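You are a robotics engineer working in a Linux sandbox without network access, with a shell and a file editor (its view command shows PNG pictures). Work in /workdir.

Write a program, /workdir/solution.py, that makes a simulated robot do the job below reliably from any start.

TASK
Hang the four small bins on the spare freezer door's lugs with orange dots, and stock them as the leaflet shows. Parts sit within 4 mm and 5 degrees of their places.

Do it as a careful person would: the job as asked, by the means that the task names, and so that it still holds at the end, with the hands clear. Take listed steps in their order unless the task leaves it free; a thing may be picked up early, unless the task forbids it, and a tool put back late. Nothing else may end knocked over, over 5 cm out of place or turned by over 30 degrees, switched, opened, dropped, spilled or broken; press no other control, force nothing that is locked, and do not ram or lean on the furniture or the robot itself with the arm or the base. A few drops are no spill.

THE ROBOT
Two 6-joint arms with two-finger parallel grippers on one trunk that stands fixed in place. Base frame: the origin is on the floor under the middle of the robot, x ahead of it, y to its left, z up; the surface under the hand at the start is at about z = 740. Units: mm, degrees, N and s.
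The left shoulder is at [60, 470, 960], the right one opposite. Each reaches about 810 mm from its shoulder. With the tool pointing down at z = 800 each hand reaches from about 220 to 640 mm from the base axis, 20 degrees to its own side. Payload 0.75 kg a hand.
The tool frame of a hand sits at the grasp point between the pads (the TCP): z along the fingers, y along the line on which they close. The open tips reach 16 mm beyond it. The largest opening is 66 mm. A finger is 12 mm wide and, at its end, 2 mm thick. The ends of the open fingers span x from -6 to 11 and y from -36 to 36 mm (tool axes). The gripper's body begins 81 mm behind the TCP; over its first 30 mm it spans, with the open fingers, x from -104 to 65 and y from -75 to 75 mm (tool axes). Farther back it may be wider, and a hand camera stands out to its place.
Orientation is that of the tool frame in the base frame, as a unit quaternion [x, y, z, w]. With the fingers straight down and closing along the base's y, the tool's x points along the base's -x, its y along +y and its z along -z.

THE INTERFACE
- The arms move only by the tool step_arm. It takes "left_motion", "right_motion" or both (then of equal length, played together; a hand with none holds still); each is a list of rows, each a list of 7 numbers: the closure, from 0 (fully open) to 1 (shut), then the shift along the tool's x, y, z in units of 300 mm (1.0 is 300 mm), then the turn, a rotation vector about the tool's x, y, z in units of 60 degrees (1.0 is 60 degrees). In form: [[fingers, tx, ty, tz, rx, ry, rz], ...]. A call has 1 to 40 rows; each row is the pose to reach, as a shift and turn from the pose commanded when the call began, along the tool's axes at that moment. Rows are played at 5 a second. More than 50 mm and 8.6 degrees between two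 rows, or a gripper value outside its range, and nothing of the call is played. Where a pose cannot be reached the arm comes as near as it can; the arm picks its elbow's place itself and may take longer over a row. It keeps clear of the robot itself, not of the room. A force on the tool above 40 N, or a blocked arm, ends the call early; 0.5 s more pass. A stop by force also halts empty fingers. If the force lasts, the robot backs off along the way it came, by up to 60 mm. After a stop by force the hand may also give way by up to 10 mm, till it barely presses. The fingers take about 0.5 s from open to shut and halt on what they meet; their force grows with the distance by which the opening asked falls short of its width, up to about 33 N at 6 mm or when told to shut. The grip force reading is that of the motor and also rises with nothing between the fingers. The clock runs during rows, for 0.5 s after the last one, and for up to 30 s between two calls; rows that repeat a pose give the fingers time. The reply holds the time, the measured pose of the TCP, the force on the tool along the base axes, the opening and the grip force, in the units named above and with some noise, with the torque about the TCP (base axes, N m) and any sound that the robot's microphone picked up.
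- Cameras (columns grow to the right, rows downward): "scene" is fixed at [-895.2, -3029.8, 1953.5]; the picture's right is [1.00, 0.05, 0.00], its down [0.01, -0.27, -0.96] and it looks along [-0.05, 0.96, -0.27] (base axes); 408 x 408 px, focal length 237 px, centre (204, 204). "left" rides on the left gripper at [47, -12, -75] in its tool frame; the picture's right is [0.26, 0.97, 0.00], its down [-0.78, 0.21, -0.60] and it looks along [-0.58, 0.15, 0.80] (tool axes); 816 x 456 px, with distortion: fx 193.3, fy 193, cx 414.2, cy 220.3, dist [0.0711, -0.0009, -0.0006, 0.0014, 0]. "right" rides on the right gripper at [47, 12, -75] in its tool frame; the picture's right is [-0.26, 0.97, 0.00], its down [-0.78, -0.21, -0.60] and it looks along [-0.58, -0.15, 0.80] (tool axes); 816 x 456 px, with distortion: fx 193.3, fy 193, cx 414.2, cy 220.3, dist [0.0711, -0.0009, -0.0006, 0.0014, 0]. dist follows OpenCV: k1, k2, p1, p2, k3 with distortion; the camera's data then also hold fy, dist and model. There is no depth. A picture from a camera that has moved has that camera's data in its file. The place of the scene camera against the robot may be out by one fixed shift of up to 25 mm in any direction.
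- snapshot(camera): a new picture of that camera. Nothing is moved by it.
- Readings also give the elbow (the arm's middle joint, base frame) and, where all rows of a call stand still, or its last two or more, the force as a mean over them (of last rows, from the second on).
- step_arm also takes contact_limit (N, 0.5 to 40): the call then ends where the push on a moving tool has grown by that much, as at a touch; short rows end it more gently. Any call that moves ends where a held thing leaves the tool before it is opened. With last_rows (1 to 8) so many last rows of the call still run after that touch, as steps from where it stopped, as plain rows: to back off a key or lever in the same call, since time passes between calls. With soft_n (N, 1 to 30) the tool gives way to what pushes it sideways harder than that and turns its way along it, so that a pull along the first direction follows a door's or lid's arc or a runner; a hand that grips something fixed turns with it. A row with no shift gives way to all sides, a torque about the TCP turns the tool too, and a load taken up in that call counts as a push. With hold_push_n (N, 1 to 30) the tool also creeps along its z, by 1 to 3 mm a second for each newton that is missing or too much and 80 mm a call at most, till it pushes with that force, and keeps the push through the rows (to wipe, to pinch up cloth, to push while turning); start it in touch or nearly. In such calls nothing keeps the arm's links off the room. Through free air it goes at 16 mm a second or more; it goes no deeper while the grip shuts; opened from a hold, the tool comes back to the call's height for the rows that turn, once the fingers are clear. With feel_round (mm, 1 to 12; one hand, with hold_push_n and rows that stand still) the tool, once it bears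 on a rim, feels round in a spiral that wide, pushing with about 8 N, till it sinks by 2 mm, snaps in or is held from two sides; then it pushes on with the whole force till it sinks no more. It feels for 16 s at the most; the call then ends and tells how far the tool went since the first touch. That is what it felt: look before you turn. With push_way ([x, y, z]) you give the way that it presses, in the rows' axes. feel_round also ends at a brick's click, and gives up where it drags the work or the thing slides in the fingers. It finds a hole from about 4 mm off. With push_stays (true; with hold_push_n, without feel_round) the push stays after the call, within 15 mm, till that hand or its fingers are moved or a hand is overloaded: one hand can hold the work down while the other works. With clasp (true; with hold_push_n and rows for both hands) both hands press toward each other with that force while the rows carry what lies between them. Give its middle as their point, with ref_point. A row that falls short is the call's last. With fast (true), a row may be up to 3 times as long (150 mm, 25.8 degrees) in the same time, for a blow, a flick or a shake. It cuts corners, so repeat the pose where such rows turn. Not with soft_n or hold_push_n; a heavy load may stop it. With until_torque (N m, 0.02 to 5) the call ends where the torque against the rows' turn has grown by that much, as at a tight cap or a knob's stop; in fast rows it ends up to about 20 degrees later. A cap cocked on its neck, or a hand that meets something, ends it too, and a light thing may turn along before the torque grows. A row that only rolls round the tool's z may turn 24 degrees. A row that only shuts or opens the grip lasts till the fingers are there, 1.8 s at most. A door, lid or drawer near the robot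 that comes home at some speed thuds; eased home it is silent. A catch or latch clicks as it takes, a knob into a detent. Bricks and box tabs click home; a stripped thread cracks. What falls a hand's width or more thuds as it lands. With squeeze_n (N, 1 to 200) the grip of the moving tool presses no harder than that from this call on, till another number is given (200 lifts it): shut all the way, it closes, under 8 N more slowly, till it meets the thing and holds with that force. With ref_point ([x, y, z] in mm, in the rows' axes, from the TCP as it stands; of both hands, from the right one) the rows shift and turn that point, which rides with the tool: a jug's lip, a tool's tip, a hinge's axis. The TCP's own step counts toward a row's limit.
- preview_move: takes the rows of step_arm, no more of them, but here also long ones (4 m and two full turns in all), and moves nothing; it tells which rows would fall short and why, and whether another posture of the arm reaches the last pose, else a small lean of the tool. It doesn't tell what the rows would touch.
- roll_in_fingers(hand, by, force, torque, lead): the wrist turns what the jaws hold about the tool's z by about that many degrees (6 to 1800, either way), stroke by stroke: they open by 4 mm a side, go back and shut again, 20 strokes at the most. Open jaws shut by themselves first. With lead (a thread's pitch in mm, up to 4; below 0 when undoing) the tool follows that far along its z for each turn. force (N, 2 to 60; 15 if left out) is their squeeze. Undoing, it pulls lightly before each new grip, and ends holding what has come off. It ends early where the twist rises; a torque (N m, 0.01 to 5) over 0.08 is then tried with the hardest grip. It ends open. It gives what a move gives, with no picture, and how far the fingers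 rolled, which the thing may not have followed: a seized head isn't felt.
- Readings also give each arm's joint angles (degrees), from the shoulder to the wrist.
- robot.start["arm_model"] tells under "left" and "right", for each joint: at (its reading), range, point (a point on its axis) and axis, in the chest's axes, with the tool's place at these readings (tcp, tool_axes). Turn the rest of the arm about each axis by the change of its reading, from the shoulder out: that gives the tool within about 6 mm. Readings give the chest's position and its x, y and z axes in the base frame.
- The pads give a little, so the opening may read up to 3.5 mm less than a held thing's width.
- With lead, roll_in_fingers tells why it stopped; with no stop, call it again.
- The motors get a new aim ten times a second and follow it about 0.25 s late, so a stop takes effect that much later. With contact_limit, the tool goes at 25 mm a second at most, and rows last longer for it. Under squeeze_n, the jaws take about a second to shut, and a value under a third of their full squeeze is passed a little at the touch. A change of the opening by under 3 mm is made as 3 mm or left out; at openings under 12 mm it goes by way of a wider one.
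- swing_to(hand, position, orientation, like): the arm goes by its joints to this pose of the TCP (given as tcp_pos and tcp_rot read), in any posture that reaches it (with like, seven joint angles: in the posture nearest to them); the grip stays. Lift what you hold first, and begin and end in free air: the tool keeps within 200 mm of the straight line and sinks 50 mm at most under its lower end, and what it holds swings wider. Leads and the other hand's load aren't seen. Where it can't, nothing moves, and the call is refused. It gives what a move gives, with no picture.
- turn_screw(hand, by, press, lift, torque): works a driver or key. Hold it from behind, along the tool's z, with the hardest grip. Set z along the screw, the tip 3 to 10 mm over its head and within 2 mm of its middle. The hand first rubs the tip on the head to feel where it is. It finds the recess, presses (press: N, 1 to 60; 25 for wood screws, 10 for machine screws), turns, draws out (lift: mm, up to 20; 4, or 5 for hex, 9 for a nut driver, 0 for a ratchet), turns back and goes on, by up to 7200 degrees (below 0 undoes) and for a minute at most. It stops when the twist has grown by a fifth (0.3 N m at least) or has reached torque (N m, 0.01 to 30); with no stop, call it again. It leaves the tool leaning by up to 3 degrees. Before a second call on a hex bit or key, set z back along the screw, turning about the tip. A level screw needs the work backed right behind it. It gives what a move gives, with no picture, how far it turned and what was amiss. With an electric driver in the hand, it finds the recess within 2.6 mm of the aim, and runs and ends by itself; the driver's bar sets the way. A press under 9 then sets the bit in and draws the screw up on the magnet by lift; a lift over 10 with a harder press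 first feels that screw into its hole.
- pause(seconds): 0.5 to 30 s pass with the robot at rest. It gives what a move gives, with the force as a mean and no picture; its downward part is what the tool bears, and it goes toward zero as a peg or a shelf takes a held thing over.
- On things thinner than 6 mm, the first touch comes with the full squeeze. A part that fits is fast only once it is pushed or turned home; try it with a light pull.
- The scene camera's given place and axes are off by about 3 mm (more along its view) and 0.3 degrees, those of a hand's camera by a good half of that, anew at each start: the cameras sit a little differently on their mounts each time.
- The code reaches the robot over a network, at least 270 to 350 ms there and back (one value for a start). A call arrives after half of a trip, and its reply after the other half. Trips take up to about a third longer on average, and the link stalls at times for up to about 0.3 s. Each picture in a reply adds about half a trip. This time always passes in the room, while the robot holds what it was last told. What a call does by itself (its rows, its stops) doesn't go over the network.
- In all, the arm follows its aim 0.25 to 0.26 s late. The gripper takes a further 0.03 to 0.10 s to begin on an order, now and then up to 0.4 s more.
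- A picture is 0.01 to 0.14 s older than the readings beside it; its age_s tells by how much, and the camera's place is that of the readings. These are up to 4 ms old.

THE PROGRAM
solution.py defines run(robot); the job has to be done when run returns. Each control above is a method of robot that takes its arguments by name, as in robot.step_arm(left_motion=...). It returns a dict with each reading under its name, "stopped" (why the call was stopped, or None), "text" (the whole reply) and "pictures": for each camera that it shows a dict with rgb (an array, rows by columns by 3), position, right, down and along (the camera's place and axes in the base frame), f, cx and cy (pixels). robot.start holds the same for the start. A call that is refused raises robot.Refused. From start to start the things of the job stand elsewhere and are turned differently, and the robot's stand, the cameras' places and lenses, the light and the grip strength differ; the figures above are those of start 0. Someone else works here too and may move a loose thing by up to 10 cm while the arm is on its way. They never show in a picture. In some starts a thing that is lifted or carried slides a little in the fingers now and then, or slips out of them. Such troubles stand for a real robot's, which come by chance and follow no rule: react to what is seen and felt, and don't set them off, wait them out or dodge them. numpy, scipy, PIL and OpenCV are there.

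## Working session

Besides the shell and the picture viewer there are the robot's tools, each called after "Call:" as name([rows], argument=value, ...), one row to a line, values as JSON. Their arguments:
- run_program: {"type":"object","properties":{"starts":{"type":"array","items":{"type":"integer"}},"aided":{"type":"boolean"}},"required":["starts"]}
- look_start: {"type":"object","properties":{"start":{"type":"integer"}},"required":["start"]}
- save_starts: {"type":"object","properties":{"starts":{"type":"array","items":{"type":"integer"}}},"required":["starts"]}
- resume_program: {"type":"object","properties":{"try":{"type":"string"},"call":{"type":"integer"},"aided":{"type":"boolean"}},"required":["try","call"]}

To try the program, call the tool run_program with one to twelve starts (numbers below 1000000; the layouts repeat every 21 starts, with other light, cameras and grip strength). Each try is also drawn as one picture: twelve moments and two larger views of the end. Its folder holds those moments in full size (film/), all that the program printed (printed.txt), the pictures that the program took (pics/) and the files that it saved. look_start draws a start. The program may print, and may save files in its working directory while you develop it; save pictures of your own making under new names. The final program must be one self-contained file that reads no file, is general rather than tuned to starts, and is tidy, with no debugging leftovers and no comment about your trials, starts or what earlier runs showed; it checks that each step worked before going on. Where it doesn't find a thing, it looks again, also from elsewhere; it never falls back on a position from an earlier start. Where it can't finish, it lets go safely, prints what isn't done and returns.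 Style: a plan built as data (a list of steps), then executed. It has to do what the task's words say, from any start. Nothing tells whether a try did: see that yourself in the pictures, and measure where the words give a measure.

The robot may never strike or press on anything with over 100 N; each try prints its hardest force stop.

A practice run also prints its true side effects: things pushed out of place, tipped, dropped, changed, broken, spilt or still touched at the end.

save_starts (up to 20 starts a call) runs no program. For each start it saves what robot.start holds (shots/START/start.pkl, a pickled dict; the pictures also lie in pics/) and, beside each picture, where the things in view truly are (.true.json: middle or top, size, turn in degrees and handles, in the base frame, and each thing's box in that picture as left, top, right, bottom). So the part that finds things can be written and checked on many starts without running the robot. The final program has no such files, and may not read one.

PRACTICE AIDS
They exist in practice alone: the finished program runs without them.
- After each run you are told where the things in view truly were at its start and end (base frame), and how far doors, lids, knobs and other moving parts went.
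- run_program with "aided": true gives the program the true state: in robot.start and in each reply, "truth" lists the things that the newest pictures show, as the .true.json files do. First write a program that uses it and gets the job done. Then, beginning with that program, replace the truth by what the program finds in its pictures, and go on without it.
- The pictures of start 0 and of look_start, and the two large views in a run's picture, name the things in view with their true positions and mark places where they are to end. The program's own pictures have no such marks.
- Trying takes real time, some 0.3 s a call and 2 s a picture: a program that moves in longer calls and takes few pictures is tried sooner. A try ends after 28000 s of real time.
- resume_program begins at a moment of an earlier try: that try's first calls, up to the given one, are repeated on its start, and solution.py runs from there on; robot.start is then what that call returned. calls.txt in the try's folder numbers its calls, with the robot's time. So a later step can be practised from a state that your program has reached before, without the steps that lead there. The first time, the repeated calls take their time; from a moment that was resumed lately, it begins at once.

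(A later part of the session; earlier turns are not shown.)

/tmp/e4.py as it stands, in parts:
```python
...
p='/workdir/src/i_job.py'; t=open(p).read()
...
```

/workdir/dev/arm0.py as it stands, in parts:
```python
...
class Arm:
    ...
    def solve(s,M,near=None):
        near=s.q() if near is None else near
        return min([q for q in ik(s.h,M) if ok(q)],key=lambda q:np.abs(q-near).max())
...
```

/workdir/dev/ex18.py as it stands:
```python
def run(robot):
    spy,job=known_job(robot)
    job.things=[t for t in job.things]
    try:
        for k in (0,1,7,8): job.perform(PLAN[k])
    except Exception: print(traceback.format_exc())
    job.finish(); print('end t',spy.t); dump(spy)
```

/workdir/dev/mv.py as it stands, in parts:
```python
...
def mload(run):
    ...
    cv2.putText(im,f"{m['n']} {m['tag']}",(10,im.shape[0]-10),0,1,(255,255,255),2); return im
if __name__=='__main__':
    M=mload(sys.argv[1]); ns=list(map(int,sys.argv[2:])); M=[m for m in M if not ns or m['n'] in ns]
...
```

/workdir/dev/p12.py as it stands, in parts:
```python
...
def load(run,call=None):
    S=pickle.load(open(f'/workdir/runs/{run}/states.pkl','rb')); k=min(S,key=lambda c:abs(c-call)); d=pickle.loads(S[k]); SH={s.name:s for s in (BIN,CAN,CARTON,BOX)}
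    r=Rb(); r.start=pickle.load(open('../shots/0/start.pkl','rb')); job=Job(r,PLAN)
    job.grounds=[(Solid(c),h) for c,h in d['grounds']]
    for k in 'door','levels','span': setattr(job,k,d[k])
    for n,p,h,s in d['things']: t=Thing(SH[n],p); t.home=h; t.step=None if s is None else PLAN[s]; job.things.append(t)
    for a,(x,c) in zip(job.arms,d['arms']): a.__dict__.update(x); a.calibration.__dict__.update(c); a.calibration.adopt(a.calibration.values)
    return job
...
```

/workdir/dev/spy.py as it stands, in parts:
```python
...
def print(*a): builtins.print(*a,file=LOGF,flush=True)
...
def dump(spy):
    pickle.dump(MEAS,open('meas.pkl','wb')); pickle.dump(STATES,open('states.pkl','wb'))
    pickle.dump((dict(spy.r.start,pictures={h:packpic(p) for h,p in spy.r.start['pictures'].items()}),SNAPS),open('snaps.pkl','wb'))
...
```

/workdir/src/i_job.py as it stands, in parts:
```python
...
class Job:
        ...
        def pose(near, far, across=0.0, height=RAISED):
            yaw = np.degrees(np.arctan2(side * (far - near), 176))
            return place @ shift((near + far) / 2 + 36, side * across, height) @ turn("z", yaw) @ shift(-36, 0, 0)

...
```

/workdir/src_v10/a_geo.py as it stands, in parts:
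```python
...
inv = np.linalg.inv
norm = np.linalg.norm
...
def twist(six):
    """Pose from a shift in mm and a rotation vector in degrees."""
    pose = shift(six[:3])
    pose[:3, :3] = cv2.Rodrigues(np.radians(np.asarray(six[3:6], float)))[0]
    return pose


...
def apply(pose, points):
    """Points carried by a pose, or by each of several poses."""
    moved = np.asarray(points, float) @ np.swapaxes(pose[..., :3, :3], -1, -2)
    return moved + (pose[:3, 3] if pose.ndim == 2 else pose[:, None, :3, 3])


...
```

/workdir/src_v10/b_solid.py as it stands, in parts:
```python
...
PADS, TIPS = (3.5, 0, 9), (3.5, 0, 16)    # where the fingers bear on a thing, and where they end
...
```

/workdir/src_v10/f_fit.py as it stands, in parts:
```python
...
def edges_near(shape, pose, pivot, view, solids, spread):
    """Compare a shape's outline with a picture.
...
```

```bash
cd /workdir; ls runs | tail -20; for s in 0 2 3 12; do echo "== $s"; cat runs/045_start$s/log.txt | cut -c1-170 | tail -22; done
```

```text
042_start0
042_start12
042_start15
042_start3
043_start1
043_start10
043_start3
043_start4
043_start8
043_start9
044_start11
044_start12
044_start13
044_start14
044_start15
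044_start16
045_start0
045_start12
045_start2
045_start3
== 0
 89 pick true[466. 236. 798.] yaw19 tilt1/3 err[0.8 0.9 0. ] dyaw0.1 tilt1.1 e0.71 c0.85 n94 op2.2 d0.8
 92 carry true[ 575.  223. 1022.] yaw0 tilt1/2 err[0.3 1.5 0.1] dyaw-0.1 tilt0.6 e0.80 c0.68 n94 op2.2 d0.2
 97 hang true[ 619.  223. 1016.] yaw-1 tilt4/6 err[-0.3  1.7  2.1] dyaw0.6 tilt4.3 e0.73 c0.79 n82 op2.2 d4.7
 105 check true[ 628.  221. 1002.] yaw0 tilt0/0 err[ 0.5  1.2 -0.1] dyaw0.3 tilt1.2 e0.76 c0.80 n129 op12.2 d1.6
# hang the upper right bin t259 call105
  move left v4.0 from[503. 451.] hd0 tcp[-18. -87.  61.] z[ 0.6  0.  -0.8] x[0.8 0.  0.6]
 108 pick true[503. 451. 774.] yaw0 tilt0/0 err[ 1.1  0.3 -0.9] dyaw0.0 tilt0.0 e0.78 c0.89 n138 op24.4 d1.5
   settle 1 tries miss 1.6 [ 0.9 -1.2  1.7] bias [ 0.1 -0.3  0.2  0.1  0.  -0.1]
 114 pick true[503. 451. 774.] yaw0 tilt0/0 err[ 0.5  0.6 -0.6] dyaw0.4 tilt0.1 e0.81 c0.80 n62 op2.2 d0.8
 116 pick true[502. 452. 800.] yaw1 tilt0/1 err[ 0.2  0.9 -1.3] dyaw0.1 tilt1.2 e0.81 c0.76 n62 op2.2 d0.5
 119 carry true[468. 239. 805.] yaw20 tilt1/3 err[-0.1 -0.1 -1.9] dyaw0.0 tilt0.2 e0.81 c0.73 n63 op2.2 d0.4
 130 check true[466. 240. 774.] yaw20 tilt0/0 err[ 0.3  0.1 -1.3] dyaw-0.2 tilt0.0 e0.80 c0.83 n146 op18.1 d2.2
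  move left v-13.5 from[466. 240.] hd20 tcp[-11.  87.  65.] z[ 0.9  0.  -0.5] x[-0.5  0.  -0.9]
 134 pick true[466. 240. 774.] yaw20 tilt0/0 err[-0.7 -0.7 -0.4] dyaw0.1 tilt0.0 e0.68 c0.66 n122 op24.4 d1.5
   settle 1 tries miss 1.9 [ 0.  -1.8  1. ] bias [-0.1  0.   0.  -0.3  0.1  0.1]
 139 pick true[466. 239. 774.] yaw20 tilt0/0 err[-1.9 -0.1 -0.8] dyaw0.4 tilt0.1 e0.67 c-0.03 n52 op2.2 d1.4
 141 pick true[466. 241. 797.] yaw20 tilt1/3 err[-2.7  0.  -2.1] dyaw1.1 tilt1.8 e0.71 c-0.01 n54 op2.2 d1.6
 144 carry true[ 581.   11. 1070.] yaw-1 tilt2/4 err[-2.3  1.9 -2.6] dyaw0.9 tilt0.6 e0.68 c0.05 n56 op2.2 d0.7
   settle 4 tries miss 1.0 [-0.8  0.2  2.2] bias [ 0.  -0.3  0.1  0.  -0.1  0.3]
 153 hang true[ 624.    8. 1070.] yaw-1 tilt2/4 err[-2.3  1.7 -2.6] dyaw0.9 tilt0.8 e0.70 c0.05 n57 op2.2 d0.7
 162 check true[ 628.    8. 1047.] yaw0 tilt1/1 err[-3.7 -0.6  0.7] dyaw-0.7 tilt0.9 e0.72 c0.76 n92 op12.2 d3.9
end t 410.2
== 2
 134 carry true[ 579.   10. 1056.] yaw0 tilt4/12 err[ 1.1 -0.6  5.1] dyaw-0.1 tilt4.0 e0.74 c0.43 n51 op2.3 d3.9
To hang the upper right bin: the bin sits badly in the fingers.
 136 clear_hands true[ 579.   10. 1057.] yaw0 tilt4/12 err[ 1.2 -0.4  4.6] dyaw-0.1 tilt4.4 e0.77 c0.39 n51 op2.3 d0.3
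   settle 3 tries miss 1.3 [0.5 0.9 1.8] bias [-0.1  0.2  0.2 -0.4  0.1  0.2]
 147 check true[457. 236. 774.] yaw-40 tilt0/0 err[-0.3  0.8 -0. ] dyaw0.1 tilt0.0 e0.75 c0.81 n137 op18.5 d4.1
gauge [0. 0. 0.] door [685.0, 116.0, 981.0] levels [[0, 4], [1, 5]]
 find 7 views 10 things 8s
  move left v-18.1 from[457. 236.] hd-40 tcp[-11.  87.  65.] z[ 0.9  0.  -0.5] x[-0.5  0.  -0.9]
 170 pick true[457. 236. 774.] yaw-40 tilt0/0 err[-5.2  3.8  1.3] dyaw-0.0 tilt0.0 e0.72 c0.67 n118 op24.1 d7.0
 174 pick true[458. 236. 774.] yaw-40 tilt0/0 err[-5.   2.6 -0.1] dyaw-1.4 tilt0.2 e0.61 c0.15 n55 op2.3 d2.2
 176 pick true[459. 236. 797.] yaw-40 tilt2/6 err[-3.2  2.   0.3] dyaw-1.5 tilt2.0 e0.69 c0.16 n55 op2.3 d1.5
 180 carry true[ 583.   11. 1061.] yaw2 tilt2/5 err[-3.4 -1.   0.9] dyaw-1.9 tilt0.7 e0.77 c0.19 n57 op2.3 d0.9
 185 hang true[ 626.   10. 1067.] yaw1 tilt1/4 err[-3.1 -1.5  0.5] dyaw-1.4 tilt0.1 e0.77 c0.17 n57 op2.3 d0.2
 192 check true[ 628.    8. 1047.] yaw0 tilt1/2 err[-4.7  0.1  0.4] dyaw2.6 tilt0.9 e0.77 c0.78 n121 op18.5 d4.5
  move left v-14.1 from[623.   8.] hd3 tcp[-11.  87.  64.] z[ 0.8  0.  -0.5] x[-0.5  0.  -0.8]
 195 pick true[ 628.    8. 1047.] yaw0 tilt1/2 err[-5.7  0.1  0.8] dyaw3.1 tilt1.1 e0.78 c0.80 n127 op12.5 d1.0
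 199 pick true[ 627.    8. 1047.] yaw0 tilt2/3 err[-3.3  1.6 -1.1] dyaw1.2 tilt0.5 e0.74 c0.22 n55 op2.9 d2.8
 201 pick true[ 627.    9. 1060.] yaw1 tilt4/13 err[-4.4  0.9  0.9] dyaw-0.7 tilt3.5 e0.77 c0.35 n54 op2.7 d2.0
 207 hang true[ 626.    8. 1063.] yaw1 tilt1/4 err[-4.7  1.  -0.4] dyaw-1.3 tilt1.6 e0.79 c0.27 n54 op2.5 d1.2
   settle 6 tries miss 0.8 [-0.5  0.1  0.4] bias [-0.1  0.1 -0.2  0.1 -0.1  0.2]
 220 check true[ 628.    8. 1047.] yaw0 tilt2/3 err[-3.8  0.9  0.3] dyaw1.8 tilt1.7 e0.71 c0.78 n107 op18.9 d3.5
end t 579.3
== 3
 85 pick true[467. 239. 774.] yaw21 tilt0/0 err[ 0.7 -0.3 -0.7] dyaw-0.4 tilt0.1 e0.66 c0.86 n90 op2.5 d0.8
 87 pick true[469. 238. 799.] yaw21 tilt1/5 err[ 0.3  0.  -0.8] dyaw-0.5 tilt1.6 e0.67 c0.85 n89 op2.5 d0.4
 90 carry true[ 577.  225. 1022.] yaw1 tilt1/2 err[-0.5 -0.1 -0.4] dyaw-0.4 tilt0.6 e0.65 c0.85 n89 op2.5 d0.3
 95 hang true[ 623.  224. 1021.] yaw0 tilt0/0 err[ 0.1  0.5 -0. ] dyaw-0.4 tilt0.4 e0.62 c0.77 n80 op2.5 d0.4
 103 check true[ 628.  222. 1002.] yaw0 tilt0/0 err[ 0.3 -0.6 -1.8] dyaw0.4 tilt0.4 e0.79 c0.87 n120 op12.5 d2.1
# hang the upper right bin t262 call103
  move left v-0.2 from[503. 451.] hd0 tcp[-12. -87.  61.] z[ 0.6  0.  -0.8] x[-0.8  0.  -0.6]
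 107 pick true[503. 451. 774.] yaw0 tilt0/0 err[ 0.6 -0.1 -0.3] dyaw-0.2 tilt0.0 e0.70 c0.88 n158 op24.5 d0.6
 112 pick true[503. 451. 774.] yaw0 tilt0/0 err[ 0.1 -0.2  0. ] dyaw-0.5 tilt0.3 e0.69 c0.84 n105 op2.5 d0.5
 114 pick true[505. 450. 799.] yaw0 tilt2/6 err[ 0.4 -0.1  0. ] dyaw-0.2 tilt2.2 e0.68 c0.87 n106 op2.5 d0.6
 117 carry true[466. 241. 805.] yaw21 tilt1/2 err[-0.3 -1.  -0.2] dyaw-0.9 tilt0.4 e0.85 c0.88 n106 op2.5 d0.2
 124 check true[469. 240. 774.] yaw21 tilt0/0 err[-0.5 -0.1 -0.7] dyaw0.3 tilt0.0 e0.73 c0.90 n160 op18.5 d2.2
  move left v-11.5 from[468. 240.] hd21 tcp[-11.  87.  64.] z[ 0.8  0.  -0.5] x[-0.5  0.  -0.8]
 127 pick true[469. 240. 774.] yaw21 tilt0/0 err[-0.8 -0.  -0.8] dyaw0.7 tilt0.0 e0.67 c0.86 n129 op24.5 d0.5
   settle 1 tries miss 1.6 [-0.2  1.5  0.3] bias [-0.1  0.2 -0.  -0.2  0.1  0.2]
 132 pick true[469. 241. 774.] yaw22 tilt0/0 err[-2.1 -1.6 -0.7] dyaw-0.0 tilt0.0 e0.88 c0.26 n38 op2.5 d1.4
 134 pick true[468. 243. 796.] yaw22 tilt2/6 err[-2.4 -1.3 -0.5] dyaw0.0 tilt1.5 e0.85 c0.26 n38 op2.5 d0.1
 137 carry true[ 582.   12. 1068.] yaw1 tilt0/1 err[-2.6 -0.6  0.1] dyaw-0.6 tilt0.4 e0.85 c0.26 n38 op2.5 d0.8
   settle 6 tries miss 0.7 [-1.3  0.7 -0.5] bias [-0.  -0.3  0.1  0.  -0.2  0.1]
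 148 hang true[ 626.    9. 1063.] yaw0 tilt1/2 err[-2.7  0.3  0.5] dyaw0.0 tilt0.3 e0.74 c0.28 n38 op2.5 d0.4
 157 check true[ 628.    7. 1047.] yaw0 tilt0/0 err[-3.3  0.8  0.5] dyaw2.2 tilt0.6 e0.79 c0.81 n121 op12.5 d3.4
end t 407.2
== 12
 95 pick true[437. 251. 774.] yaw21 tilt0/0 err[ 0.3  0.3 -1. ] dyaw0.1 tilt0.0 e0.86 c0.66 n140 op24.1 d1.2
 100 pick true[436. 253. 774.] yaw21 tilt0/0 err[ 0.8 -0.4 -0.9] dyaw0.1 tilt0.1 e0.73 c0.67 n92 op2.3 d1.4
 102 pick true[437. 255. 797.] yaw22 tilt1/5 err[ 0.7 -0.6 -0.5] dyaw-0.2 tilt1.4 e0.74 c0.58 n92 op2.3 d0.9
 105 carry true[ 575.  222. 1020.] yaw1 tilt1/2 err[ 0.2  1.  -0.3] dyaw-0.6 tilt0.7 e0.70 c0.61 n92 op2.3 d0.3
 110 hang true[ 622.  222. 1023.] yaw0 tilt0/1 err[-0.   0.4  0.1] dyaw-0.3 tilt0.7 e0.63 c0.64 n92 op2.3 d0.4
   settle 6 tries miss 1.5 [0.8 1.1 1.7] bias [ 0.1 -0.2 -0.1  0.2 -0.  -0.1]
 123 check true[ 628.  222. 1002.] yaw0 tilt0/0 err[-0.1 -0.4 -2.1] dyaw0.6 tilt0.5 e0.80 c0.62 n121 op12.2 d1.9
# hang the upper right bin t309 call123
  move left v6.0 from[501. 441.] hd0 tcp[-17. -87.  61.] z[ 0.7  0.  -0.7] x[0.7 0.  0.7]
 126 pick true[501. 441. 774.] yaw0 tilt0/0 err[ 0.2 -0.7 -0.4] dyaw-0.5 tilt0.0 e0.81 c0.89 n143 op24.4 d0.8
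 129 pick true[501. 439. 774.] yaw0 tilt0/0 err[ 0.2 -0.1 -0.1] dyaw-0.4 tilt0.1 e0.83 c0.70 n58 op2.3 d1.5
 131 pick true[501. 437. 800.] yaw0 tilt1/4 err[ 1.1  0.3 -0.9] dyaw-0.5 tilt2.3 e0.86 c0.67 n60 op2.3 d1.6
 134 carry true[461. 253. 804.] yaw20 tilt2/4 err[ 0.   0.3 -1. ] dyaw0.1 tilt0.4 e0.82 c0.42 n60 op2.3 d0.4
 140 check true[464. 252. 774.] yaw20 tilt0/0 err[ 0.6 -0.1 -0.1] dyaw-0.0 tilt0.0 e0.83 c0.58 n148 op18.3 d1.7
  move left v-12.9 from[465. 252.] hd20 tcp[-11.  87.  64.] z[ 0.8  0.  -0.5] x[-0.5  0.  -0.8]
 144 pick true[464. 252. 774.] yaw20 tilt0/0 err[-0.8 -0.9 -0.3] dyaw-0.1 tilt0.0 e0.78 c0.83 n129 op24.4 d1.6
 147 pick true[464. 252. 774.] yaw20 tilt0/0 err[-2.2 -1.5 -0.6] dyaw0.1 tilt0.1 e0.80 c0.16 n50 op2.3 d1.5
 149 pick true[464. 254. 797.] yaw20 tilt1/3 err[-3.1 -2.  -1.4] dyaw0.5 tilt1.3 e0.78 c0.25 n51 op2.3 d0.8
 152 carry true[ 582.    9. 1066.] yaw0 tilt1/2 err[-3.4  0.5 -0.7] dyaw0.0 tilt0.6 e0.71 c0.35 n51 op2.3 d1.0
 158 hang true[ 627.    8. 1064.] yaw0 tilt1/3 err[-3.  -0.  -1.1] dyaw0.2 tilt0.4 e0.75 c0.34 n51 op2.3 d0.6
 167 check true[ 628.    8. 1047.] yaw0 tilt0/0 err[-1.3  0.  -0. ] dyaw1.2 tilt0.4 e0.76 c0.80 n120 op12.2 d1.5
end t 433.7
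```

```bash
cd /workdir/dev; export PYTHONPATH=$PYTHONPATH:../src; python3 mv.py 045_start2 170 174 180 192; cat ../src/d_view.py
```

```text
from c_shape import *

# ---------------------------------------------------------------- pictures

CLEAR_ROWS = 420    # the hand's body hides the rows below


def eye_pose(picture):
    left, _, right = np.linalg.svd(np.c_[picture["right"], picture["down"], picture["along"]])
    pose = shift(picture["position"])
    pose[:3, :3] = left @ right
    return pose


def sample(image, pixels):
    """Values of an image of bytes between its pixels, from 0 to 1."""
    grid = pixels.reshape(-1, 2).astype(np.float32)
    grid = np.pad(grid, ((0, -len(grid) % 512 or 512), (0, 0))).reshape(-1, 512, 2)
    values = cv2.remap(image, grid, None, cv2.INTER_LINEAR, borderMode=cv2.BORDER_REPLICATE)
    values = values.reshape((-1,) + image.shape[2:])[:pixels.size // 2]
    return values.reshape(pixels.shape[:-1] + image.shape[2:]) / np.float32(255)


class View:
    """A picture of a hand camera, placed by the calibration of its arm."""

    def __init__(self, picture, calibration, opening):
        self.calibration, self.opening = calibration, opening
        self.image = cv2.GaussianBlur(picture["rgb"], (0, 0), 0.7)
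        self.focus = np.array([picture["f"], picture["fy"]])
        self.centre = np.array([picture["cx"], picture["cy"]]) - 0.5
        self.distortion = np.asarray(picture["dist"], float)
        self.joints = calibration.readings(picture)
        self.dots, self.whites = self.find_dots(picture["rgb"])

    @property
    def tool(self):
        return self.calibration.tool(self.joints)

    @property
    def pose(self):
        placed = self.calibration.placed
        if self not in placed:
            placed[self] = self.calibration.camera(self.joints)
        return placed[self]

    def pixels(self, local):
        """Pixels of points in the camera's frame; far outside for points it cannot see."""
        depth = np.maximum(local[..., 2], 1e-3)
        x, y = local[..., 0] / depth, local[..., 1] / depth
        k1, k2, p1, p2, _ = self.distortion
        r = np.minimum(x * x + y * y, 12)
        gain = 1 + r * (k1 + k2 * r)
        bent = np.stack([x * gain + 2 * p1 * x * y + p2 * (r + 2 * x * x),
                         y * gain + 2 * p2 * x * y + p1 * (r + 2 * y * y)], axis=-1)
        return np.clip(bent, -20, 20) * self.focus + self.centre

    def project(self, points):
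        return self.pixels(apply(inv(self.pose), points))

    def rays(self, pixels):
        """Directions of pixels in the camera's frame."""
        bent = (pixels - self.centre) / self.focus
        straight = bent
        for _ in range(12):
            seen = (self.pixels(np.c_[straight, np.ones(len(bent))]) - self.centre) / self.focus
            straight = straight + 0.6 * (bent - seen)
        return unit(np.c_[straight, np.ones(len(bent))])

    def clear(self):
        """Image that is white where neither the fingers nor the hand's body are in the way."""
        height, width = self.image.shape[:2]
        grid = np.stack(np.meshgrid(np.arange(1.5, width, 4), np.arange(1.5, height, 4)), axis=-1)
        eye = self.calibration.eye
        far = apply(eye, 300 * self.rays(grid.reshape(-1, 2)))
        hidden = np.any([part.moved(pose).hides(eye[:3, 3], far, 1.2)
                         for pose in finger_poses(self.opening) for part in FINGER], axis=0)
        clear = cv2.resize(np.uint8(255) * ~hidden.reshape(grid.shape[:2]), (width, height))
        clear[:2] = clear[CLEAR_ROWS:] = clear[:, :2] = clear[:, -2:] = 0
        return clear

    def colours(self, pixels):
        """The colours of pixels, with the door's white as 1."""
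        return sample(self.image, pixels) * 255 / self.calibration.white

    def tints(self):
        """Images of how well each pixel has each tint. Glare may hide blue or yellow."""
        planes = np.array(cv2.split(self.image), np.float32)
        glare = ramp(planes, 240, 250)
        planes /= self.calibration.white[:, None, None]
        light = planes.max(axis=0) + 0.06
        red, green, blue = planes / light
        tints = {
            BLUE: np.maximum(ramp(np.minimum(green, blue) - red, 0.06, 0.13) * ramp(light, 0.2, 0.35)
                             * ramp(blue - green, -0.06, 0), 0.5 * glare[1] * glare[2]),
            ORANGE: ramp(red - green, 0.2, 0.3) * ramp(green - blue, 0.1, 0.2),
            YELLOW: np.maximum(ramp(2 * green - red - blue, 0.22, 0.4) * ramp(green - red, 0.12, 0.05),
                               0.5 * glare[0] * glare[1]),
            GREEN: ramp(green - red, 0, 0.12) * ramp(green - blue, 0.1, 0.2),
            PURPLE: ramp(np.minimum(red, blue) - green, 0.1, 0.22),
            GREY: ramp(abs(red - green) + abs(green - blue), 0.35, 0.2)}
        return [(255 * tints[tint]).astype(np.uint8) for tint in sorted(tints)]

    def tint(self, tints, pixels):
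        """How well the pixels have their tints, one tint for each along the first axis."""
        values = np.zeros(pixels.shape[:-1])
        for tint in np.unique(tints):
            values[tints == tint] = sample(self.tints[int(tint)], pixels[tints == tint])
        return values

    def shows(self, points, solids=()):
        """Which points are in the picture, clear of the hand and in front of the solids."""
        seen, eye = sample(self.clear, self.project(points)) > 0.7, self.pose[:3, 3]
        for solid in solids:
            seen[seen] = ~solid.hides(eye, points[seen], 0.5)
        return seen

    @staticmethod
    def find_dots(rgb):
        """Middles of the orange spots that lie on a pale ground, and the colours of that ground."""
        image = cv2.GaussianBlur(rgb[:CLEAR_ROWS].astype(np.float32), (0, 0), 0.6) + 1
        red, green, blue = np.moveaxis(image, -1, 0)
        orange = (red > 1.3 * green) & (red > 1.4 * blue) & (red > 30) & (green > 0.8 * blue)
        _, labels, boxes, _ = cv2.connectedComponentsWithStats(orange.astype(np.uint8))
        dots, whites = [], []
        for label, (x, y, wide, high, area) in enumerate(boxes):
            if not (max(3, 0.35 * wide * high) < area < 1500 and 4 < x < image.shape[1] - wide - 4
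                    and 4 < y < CLEAR_ROWS - high - 4):
                continue
            window = np.s_[y - 4:y + high + 4, x - 4:x + wide + 4]
            spot = (labels[window] == label).astype(np.uint8)
            near, around = (cv2.dilate(spot, np.ones((size, size))) > 0 for size in (5, 7))
            ground = image[window][around & ~near]
            white = np.median(ground, axis=0)
            if white[2] < 0.7 * white[0] or (ground.max(axis=1) < 0.35 * white.max()).mean() > 0.02:
                continue
            strength = (image[window] / white) @ [1, -0.5, -0.5]
            weights = ramp(strength / np.percentile(strength[spot > 0], 75), 0.15, 0.85) * near
            if weights.sum() > 1:
                dots.append([np.average(axis, weights=weights) for axis in np.mgrid[window][::-1]])
                whites.append(white)
        return np.reshape(dots, (-1, 2)), np.reshape(whites, (-1, 3))
```

View /workdir/pics/m.png

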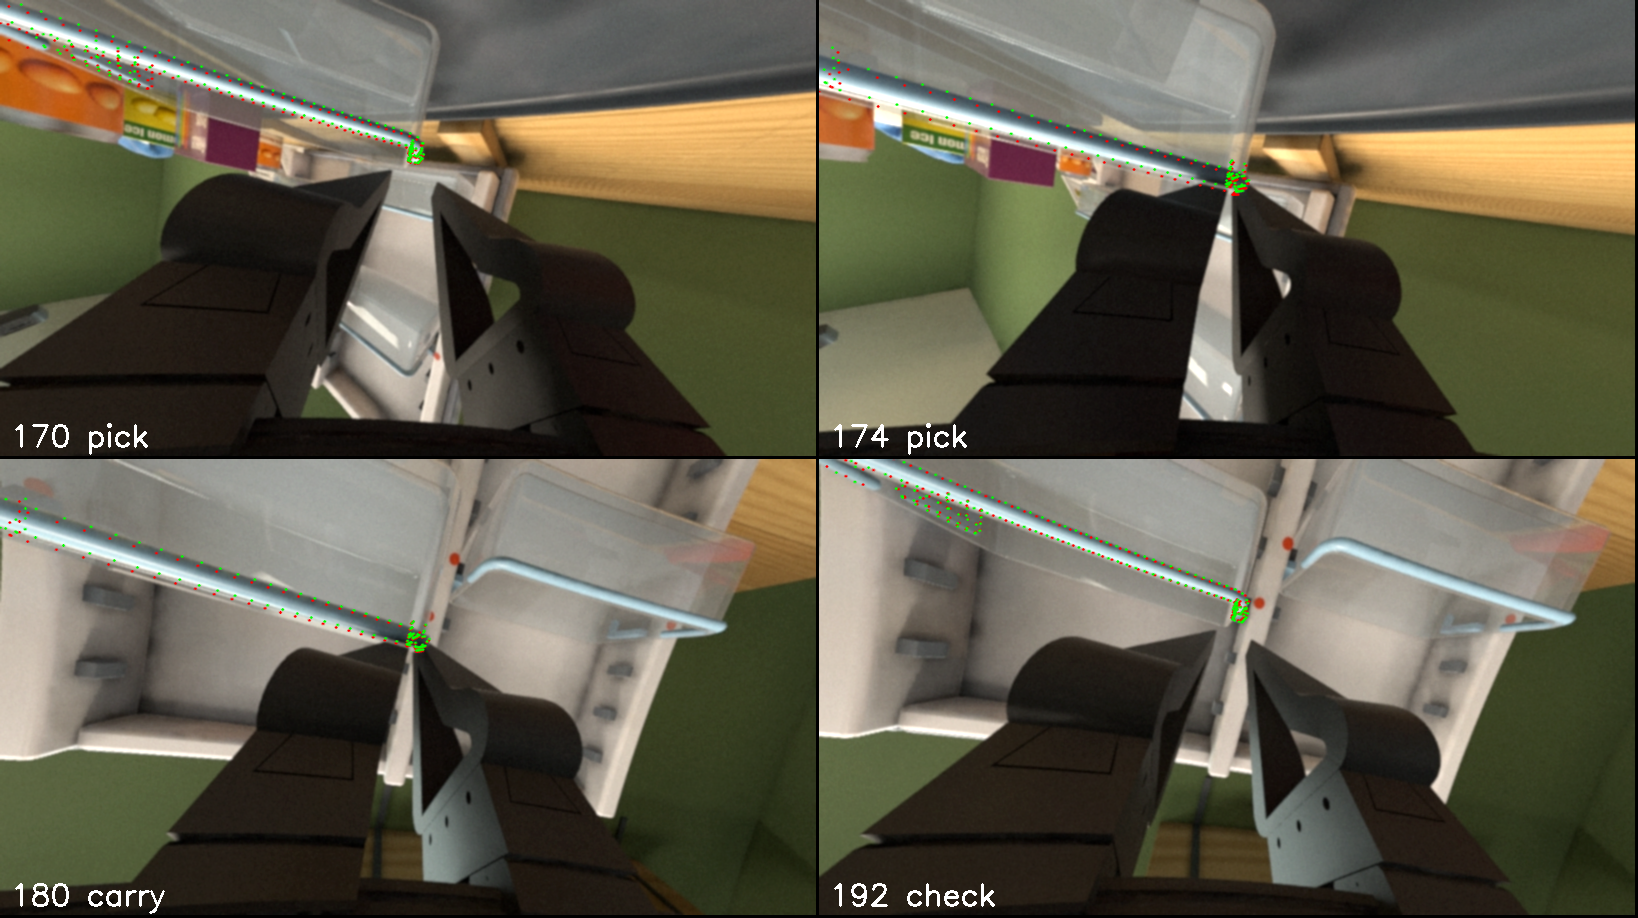

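```bash
cd /workdir/dev; export PYTHONPATH=$PYTHONPATH:../src; cp -r ../src ../src_v11; cat > q8.py <<'EOF'
from mv import *
import f_fit, multiprocessing as mp
class Fit2:
    def __init__(self, shape, guess, views, spread, solids=(), pivot=None, bloom=0.7):
        start = guess @ shape.middle if pivot is None else pivot
        spread, state, local = np.r_[spread, bloom], np.zeros(7), inv(start) @ guess
        for scale in 1, 0.8, 0.6, 0.4, 0.25, 0.15, 0.08, 0.04, 0, 0:
            pivot = start @ twist(state[:6])
            firmness, pull = np.diag(spread ** -2), -state / spread ** 2
            agreed = self.seen = 0.0
            for view in views:
                rates, blur, offsets, likely, weights = edges_near(
                    shape, pivot @ local, pivot, view, solids, scale * spread[:6])
                rates, offsets = np.c_[rates, np.ones(len(rates))], offsets - state[6]
                shares = likely * np.exp(-0.5 * (offsets / blur[:, None]) ** 2)
                total = shares.sum(axis=1)
                trust = 0.3 * weights / (total + 0.15) / blur ** 2
                firmness = firmness + rates.T @ (rates * (trust * total)[:, None])
                pull = pull + rates.T @ (trust * (shares * offsets).sum(axis=1))
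                agreed += weights @ (likely * (abs(offsets) < 1.2)).sum(axis=1).clip(max=0.3) / 0.3
                self.seen += weights.sum()
            state = state + np.linalg.solve(firmness, pull)
        self.pose = start @ twist(state[:6]) @ local; self.bloom=state[6]
        self.doubt = np.sqrt(np.diag(inv(firmness)))
        self.edges = agreed / (self.seen + 3)
def one(run):
    out=[]
    M=mload(run)
    for m in M:
        if m['true'] is None or m['tag'] in('inspect',): continue
        sh=m['sh']; g=m['door'][:3,3]-[626,166 if run.endswith('start10') else 116,740]
        shape=sh.gripped if m['held'] else sh
        pivot=None
        if m['held']:
            pivot=m['guess'].copy(); pivot[:3,3]=apply(m['view'].tool,PADS)
        spread=np.multiply(m['spread'],[1]*5+[bool(sh.symmetry) or 0.01])
        t=np.array(m['true'].raw['centre'],float)+g
        if norm(apply(m['guess'],sh.middle[:3,3])-t)>12: continue
        row=dict(run=run,n=m['n'],tag=m['tag'],shape=sh.name,held=m['held'],eg=apply(m['guess'],sh.middle[:3,3])-t,eye=apply(inv(m['guess']),m['view'].pose[:3,3]))
        for b in (1e-3,0.3,0.7):
            f=Fit2(shape,m['guess'],[m['view']],spread,m['screens'],pivot,b)
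            row[b]=(apply(f.pose,sh.middle[:3,3])-t,f.edges,f.bloom,f.doubt)
        out.append(row)
    return out
if __name__=='__main__':
    runs=[f'045_start{s}' for s in (0,2,3,12)]+[f'044_start{s}' for s in range(11,17)]
    with mp.Pool(4) as p: R=sum(p.map(one,runs),[])
    pickle.dump(R,open('q8.pkl','wb'))
EOF
nproc; time python3 q8.py; cat > q8b.py <<'EOF'
import pickle,numpy as np,collections
np.set_printoptions(suppress=True,precision=2,linewidth=170)
R=pickle.load(open('q8.pkl','rb'))
G=collections.defaultdict(list)
for r in R: G[r['shape'],r['tag'][:8],r['held'],r['shape']=='bin' and bool(r['eye'][2]<75)].append(r)
for k in sorted(G):
    rs=G[k]
    if len(rs)<3: continue
    print(k,len(rs),'guess rms',np.sqrt((np.array([r['eg'] for r in rs])**2).mean(0)))
    for b in (1e-3,0.3,0.7):
        e=np.array([r[b][0] for r in rs]); print('     ',b,'mean',e.mean(0),'rms',np.sqrt((e**2).mean(0)),'max',abs(e).max(0),'bloom %.2f'%np.mean([r[b][2] for r in rs]),'e %.2f'%np.mean([r[b][1] for r in rs]))
EOF
python3 q8b.py
```

```text
2
('bin', 'carry', True, False) 58 guess rms [0.63 0.65 1.05]
      0.001 mean [ 0.15  0.18 -0.63] rms [0.64 0.67 1.04] max [1.92 1.66 3.27] bloom -0.00 e 0.76
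      0.3 mean [ 0.15  0.2  -0.56] rms [0.63 0.67 1.02] max [1.94 1.63 3.03] bloom -0.04 e 0.76
      0.7 mean [ 0.15  0.2  -0.51] rms [0.64 0.67 1.05] max [1.96 1.58 2.95] bloom -0.06 e 0.76
('bin', 'carry', True, True) 5 guess rms [3.04 1.27 3.37]
      0.001 mean [-2.03  0.08  0.57] rms [2.6  1.13 2.62] max [3.45 1.79 5.11] bloom -0.00 e 0.74
      0.3 mean [-2.45  0.07  0.54] rms [2.93 1.13 2.6 ] max [3.85 1.8  5.06] bloom -0.08 e 0.74
      0.7 mean [-2.53  0.06  0.57] rms [3.22 1.14 2.63] max [4.41 1.8  5.12] bloom -0.13 e 0.73
('bin', 'check', False, False) 62 guess rms [1.11 1.39 0.93]
      0.001 mean [-0.11 -0.02 -0.85] rms [1.15 0.58 1.12] max [4.74 1.38 2.29] bloom -0.00 e 0.77
      0.3 mean [-0.05 -0.01 -0.79] rms [1.02 0.6  1.04] max [4.07 1.36 2.26] bloom -0.05 e 0.76
      0.7 mean [-0.03 -0.02 -0.76] rms [0.95 0.61 1.02] max [4.1  1.33 2.41] bloom -0.06 e 0.76
('bin', 'hang', True, False) 36 guess rms [0.89 0.58 1.52]
      0.001 mean [ 0.12  0.33 -0.32] rms [0.76 0.66 1.29] max [1.59 1.73 4.81] bloom -0.00 e 0.68
      0.3 mean [ 0.05  0.34 -0.19] rms [0.67 0.64 1.12] max [1.56 1.73 4.3 ] bloom -0.08 e 0.69
      0.7 mean [ 0.02  0.35 -0.07] rms [0.65 0.63 1.08] max [1.68 1.73 4.01] bloom -0.15 e 0.68
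('bin', 'hang', True, True) 5 guess rms [3.46 1.25 1.37]
      0.001 mean [-2.84  0.35 -0.13] rms [2.93 1.25 1.5 ] max [4.11 1.95 2.55] bloom -0.00 e 0.76
      0.3 mean [-3.1   0.34 -0.17] rms [3.25 1.24 1.49] max [4.98 1.94 2.59] bloom -0.06 e 0.76
      0.7 mean [-3.2   0.35 -0.12] rms [3.34 1.25 1.52] max [5.02 1.94 2.57] bloom -0.09 e 0.77
('bin', 'pick', False, False) 122 guess rms [1.32 0.72 0.62]
      0.001 mean [ 0.07 -0.02 -0.42] rms [0.98 0.73 0.61] max [5.64 3.82 1.32] bloom 0.00 e 0.79
      0.3 mean [ 0.14 -0.02 -0.45] rms [0.92 0.72 0.63] max [5.06 3.74 1.28] bloom 0.03 e 0.80
      0.7 mean [ 0.15 -0.03 -0.45] rms [0.91 0.72 0.64] max [4.86 3.59 1.23] bloom 0.03 e 0.80
('bin', 'pick', False, True) 6 guess rms [3.3  1.76 0.73]
      0.001 mean [-3.17 -0.28 -0.56] rms [3.56 1.55 0.61] max [5.82 2.76 0.79] bloom -0.00 e 0.71
      0.3 mean [-3.16 -0.28 -0.57] rms [3.68 1.55 0.62] max [6.15 2.85 0.8 ] bloom -0.03 e 0.73
      0.7 mean [-3.1   0.01 -0.58] rms [3.82 1.79 0.65] max [6.34 3.68 0.87] bloom -0.06 e 0.72
('bin', 'pick', True, False) 58 guess rms [1.79 1.56 1.17]
      0.001 mean [-0.12 -0.21 -0.55] rms [1.42 1.19 0.86] max [6.92 8.12 1.89] bloom -0.00 e 0.74
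      0.3 mean [-0.15 -0.18 -0.48] rms [1.42 1.09 0.76] max [6.73 7.24 1.75] bloom -0.02 e 0.75
      0.7 mean [-0.15 -0.19 -0.42] rms [1.38 1.18 0.75] max [6.25 8.05 1.9 ] bloom -0.01 e 0.75
('bin', 'pick', True, True) 6 guess rms [3.54 1.41 1.53]
      0.001 mean [-2.83 -0.05 -0.04] rms [2.95 1.28 0.96] max [4.28 1.73 1.44] bloom -0.00 e 0.77
      0.3 mean [-2.87 -0.01 -0.07] rms [3.02 1.31 0.97] max [4.56 1.93 1.47] bloom -0.02 e 0.77
      0.7 mean [-2.92  0.02 -0.18] rms [3.08 1.33 1.08] max [4.68 2.04 1.48] bloom -0.03 e 0.77
('box', 'carry', True, False) 6 guess rms [1.16 0.92 0.36]
      0.001 mean [ 0.04 -0.38 -0.22] rms [1.15 1.55 0.49] max [2.04 2.29 0.84] bloom -0.00 e 0.90
      0.3 mean [ 0.06 -0.38 -0.15] rms [1.14 1.51 0.48] max [2.01 2.2  0.83] bloom -0.08 e 0.90
      0.7 mean [-0.03 -0.39  0.09] rms [1.02 1.42 0.48] max [1.82 2.15 0.82] bloom -0.30 e 0.90
('box', 'check', False, False) 12 guess rms [2.85 1.48 0.25]
      0.001 mean [-0.33  0.23  0.41] rms [0.91 0.71 0.55] max [2.14 1.31 0.99] bloom 0.00 e 0.83
      0.3 mean [-0.31  0.14  0.26] rms [0.87 0.63 0.43] max [2.14 1.3  0.85] bloom 0.07 e 0.83
      0.7 mean [-0.37  0.18  0.22] rms [1.04 1.08 0.82] max [2.29 3.22 2.31] bloom 0.25 e 0.82
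('box', 'pick', False, False) 12 guess rms [0.62 0.71 0.58]
      0.001 mean [-0.04  0.14  0.65] rms [0.71 0.8  0.72] max [1.01 1.47 1.11] bloom 0.00 e 0.90
      0.3 mean [-0.07  0.31  0.68] rms [0.7  0.59 0.78] max [0.93 1.22 1.41] bloom 0.08 e 0.88
      0.7 mean [-0.1   0.45  0.66] rms [0.7  0.81 0.83] max [0.93 2.14 1.72] bloom 0.18 e 0.90
('box', 'pick', True, False) 6 guess rms [1.8  0.76 1.13]
      0.001 mean [-0.36 -0.13 -0.16] rms [0.75 1.43 0.42] max [1.24 2.3  0.76] bloom -0.00 e 0.89
      0.3 mean [-0.32 -0.15 -0.1 ] rms [0.71 1.35 0.37] max [1.12 2.07 0.68] bloom -0.06 e 0.90
      0.7 mean [-0.26 -0.2   0.01] rms [0.61 1.23 0.31] max [0.94 1.76 0.47] bloom -0.20 e 0.90
('box', 'reach_fo', False, False) 6 guess rms [0.55 0.66 0.74]
      0.001 mean [-1.12  0.96  0.93] rms [1.65 2.84 2.46] max [3.65 6.89 6.01] bloom -0.00 e 0.86
      0.3 mean [-0.94  0.77  0.93] rms [1.44 2.37 1.99] max [3.28 5.72 4.79] bloom -0.04 e 0.86
      0.7 mean [-0.69  0.47  0.76] rms [1.11 1.63 1.25] max [2.59 3.88 2.78] bloom -0.05 e 0.87
('box', 'set_down', True, False) 6 guess rms [1.02 1.53 0.84]
      0.001 mean [-0.34 -1.13  0.06] rms [0.73 1.46 0.61] max [0.96 1.87 1.09] bloom 0.00 e 0.88
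      0.3 mean [-0.36 -1.15  0.03] rms [0.74 1.49 0.61] max [1.02 1.97 1.04] bloom 0.03 e 0.89
      0.7 mean [-0.41 -1.19 -0.02] rms [0.76 1.55 0.59] max [1.14 2.12 0.92] bloom 0.09 e 0.87
('box', 'shove', False, False) 15 guess rms [2.1  3.82 3.3 ]
      0.001 mean [-0.83  2.4   2.02] rms [1.23 3.21 2.97] max [2.12 6.15 5.33] bloom -0.00 e 0.81
      0.3 mean [-0.73  2.39  2.05] rms [1.11 3.23 3.09] max [2.09 6.44 5.69] bloom -0.06 e 0.82
      0.7 mean [-0.58  2.37  2.09] rms [0.88 3.19 3.2 ] max [1.53 5.79 5.71] bloom -0.20 e 0.86
('can', 'carry', True, False) 23 guess rms [0.78 0.67 1.84]
      0.001 mean [-0.39 -0.02  0.24] rms [0.69 0.5  0.67] max [1.67 1.13 1.51] bloom -0.00 e 0.79
      0.3 mean [-0.44 -0.01  0.31] rms [0.73 0.55 0.66] max [1.69 1.15 1.53] bloom -0.09 e 0.80
      0.7 mean [-0.56 -0.08  0.41] rms [0.84 0.63 0.69] max [1.78 1.19 1.56] bloom -0.26 e 0.80
('can', 'check', False, False) 24 guess rms [1.69 0.93 0.62]
      0.001 mean [-0.16 -0.01 -0.59] rms [0.61 0.46 1.  ] max [1.36 0.93 2.87] bloom -0.00 e 0.78
      0.3 mean [-0.27  0.03 -0.41] rms [0.66 0.5  0.86] max [1.35 0.92 2.68] bloom -0.12 e 0.78
      0.7 mean [-0.43 -0.06 -0.24] rms [0.83 0.56 0.75] max [1.66 1.21 2.49] bloom -0.23 e 0.77
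('can', 'check-nb', False, False) 14 guess rms [0.61 0.43 0.9 ]
      0.001 mean [-0.32 -0.2  -0.57] rms [0.8  0.6  0.83] max [1.61 1.23 2.24] bloom -0.00 e 0.66
      0.3 mean [-0.41 -0.12 -0.36] rms [0.81 0.63 0.72] max [1.87 1.07 2.24] bloom -0.20 e 0.67
      0.7 mean [-0.33 -0.06 -0.2 ] rms [0.85 0.72 0.49] max [1.97 1.5  1.09] bloom -0.20 e 0.69
('can', 'pick', False, False) 42 guess rms [0.74 0.44 0.54]
      0.001 mean [-0.49 -0.14  0.29] rms [0.9  0.48 0.58] max [1.84 1.01 1.29] bloom -0.00 e 0.85
      0.3 mean [-0.43 -0.13  0.29] rms [0.82 0.48 0.54] max [1.64 0.96 1.13] bloom -0.00 e 0.85
      0.7 mean [-0.33 -0.14  0.26] rms [0.78 0.49 0.53] max [1.67 0.97 1.39] bloom 0.03 e 0.85
('can', 'pick', True, False) 21 guess rms [0.79 0.67 0.59]
      0.001 mean [-0.49  0.24  0.33] rms [0.91 0.61 0.64] max [2.12 2.02 1.76] bloom -0.00 e 0.85
      0.3 mean [-0.48  0.24  0.35] rms [0.92 0.63 0.62] max [2.23 2.14 1.75] bloom -0.02 e 0.85
      0.7 mean [-0.46  0.24  0.37] rms [0.91 0.66 0.62] max [2.26 2.27 1.69] bloom -0.02 e 0.85
('can', 'reach_fo', False, False) 3 guess rms [0.38 0.47 0.24]
      0.001 mean [-0.34 -0.18 -1.68] rms [0.62 0.4  1.76] max [1.07 0.53 2.38] bloom -0.00 e 0.82
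      0.3 mean [-0.38 -0.19 -1.23] rms [0.65 0.44 1.26] max [1.12 0.57 1.65] bloom -0.11 e 0.82
      0.7 mean [-0.44 -0.21 -0.66] rms [0.68 0.48 0.67] max [1.17 0.63 0.78] bloom -0.26 e 0.82
('can', 'set_down', True, False) 22 guess rms [0.62 0.65 1.21]
      0.001 mean [-0.43 -0.08  0.23] rms [0.72 0.61 0.74] max [1.53 1.26 2.04] bloom -0.00 e 0.80
      0.3 mean [-0.49 -0.09  0.25] rms [0.75 0.62 0.74] max [1.56 1.3  2.  ] bloom -0.06 e 0.80
      0.7 mean [-0.6  -0.17  0.28] rms [0.81 0.66 0.71] max [1.68 1.45 1.75] bloom -0.20 e 0.79
('carton', 'carry', True, False) 25 guess rms [0.7  0.55 0.58]
      0.001 mean [-0.08 -0.03  0.35] rms [0.69 0.52 0.63] max [1.88 1.33 2.14] bloom -0.00 e 0.84
      0.3 mean [-0.1  -0.03  0.36] rms [0.71 0.51 0.64] max [1.89 1.31 2.2 ] bloom -0.01 e 0.84
      0.7 mean [-0.11  0.    0.38] rms [0.71 0.51 0.69] max [1.9  1.29 2.3 ] bloom -0.05 e 0.84
('carton', 'check', False, False) 40 guess rms [1.82 0.84 0.46]
      0.001 mean [0.02 0.13 0.27] rms [0.53 0.53 0.4 ] max [1.09 1.2  0.86] bloom 0.00 e 0.81
      0.3 mean [0.17 0.13 0.08] rms [0.67 0.62 0.41] max [1.87 1.46 1.07] bloom 0.10 e 0.81
      0.7 mean [ 0.31  0.14 -0.06] rms [0.86 0.72 0.57] max [2.6  1.95 1.77] bloom 0.19 e 0.82
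('carton', 'check-nb', False, False) 14 guess rms [0.52 0.79 0.54]
      0.001 mean [-0.21 -0.44  0.39] rms [0.58 0.97 0.6 ] max [1.05 1.65 1.31] bloom 0.00 e 0.76
      0.3 mean [-0.18 -0.43  0.32] rms [0.59 0.95 0.55] max [1.04 1.68 1.05] bloom 0.06 e 0.76
      0.7 mean [-0.17 -0.43  0.28] rms [0.6  0.94 0.53] max [1.05 1.72 1.02] bloom 0.11 e 0.76
('carton', 'pick', False, False) 48 guess rms [0.64 0.59 0.48]
      0.001 mean [-0.15  0.33  0.48] rms [0.77 0.71 0.55] max [1.57 1.92 1.21] bloom 0.00 e 0.88
      0.3 mean [-0.15  0.35  0.4 ] rms [0.77 0.76 0.48] max [1.51 2.   1.21] bloom 0.05 e 0.88
      0.7 mean [-0.15  0.38  0.36] rms [0.78 0.84 0.48] max [1.51 2.21 1.21] bloom 0.07 e 0.87
('carton', 'pick', True, False) 24 guess rms [1.15 0.8  0.83]
      0.001 mean [0.05 0.14 0.39] rms [0.77 0.52 0.6 ] max [1.78 1.12 1.14] bloom 0.00 e 0.83
      0.3 mean [0.05 0.16 0.37] rms [0.75 0.53 0.58] max [1.76 1.17 1.13] bloom 0.01 e 0.83
      0.7 mean [0.02 0.21 0.32] rms [0.7  0.57 0.55] max [1.71 1.14 1.07] bloom 0.05 e 0.83
('carton', 'reach_fo', False, False) 16 guess rms [0.53 0.52 0.4 ]
      0.001 mean [-0.16  0.03  0.39] rms [0.55 0.45 0.5 ] max [1.32 1.15 0.82] bloom 0.00 e 0.80
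      0.3 mean [0.09 0.03 0.17] rms [0.53 0.45 0.39] max [1.14 1.15 0.66] bloom 0.13 e 0.81
      0.7 mean [ 0.33  0.03 -0.03] rms [0.65 0.45 0.38] max [1.19 1.13 0.67] bloom 0.27 e 0.82
('carton', 'set_down', True, False) 25 guess rms [1.17 0.72 0.8 ]
      0.001 mean [-0.15 -0.12  0.47] rms [0.52 0.58 0.68] max [1.31 1.36 1.35] bloom 0.00 e 0.86
      0.3 mean [-0.14 -0.13  0.46] rms [0.52 0.6  0.67] max [1.31 1.37 1.34] bloom 0.01 e 0.86
      0.7 mean [-0.12 -0.16  0.46] rms [0.52 0.64 0.68] max [1.31 1.52 1.3 ] bloom 0.04 e 0.85
('carton', 'shove', False, False) 90 guess rms [1.11 0.71 0.68]
      0.001 mean [ 0.3  -0.08  0.27] rms [0.68 0.49 0.52] max [1.59 1.26 1.31] bloom 0.00 e 0.76
      0.3 mean [ 0.32 -0.08  0.26] rms [0.67 0.49 0.52] max [1.52 1.33 1.26] bloom 0.02 e 0.76
      0.7 mean [ 0.33 -0.08  0.25] rms [0.67 0.49 0.51] max [1.45 1.42 1.39] bloom 0.04 e 0.76
real	1m0.389s
user	1m57.277s
sys	0m2.400s
```

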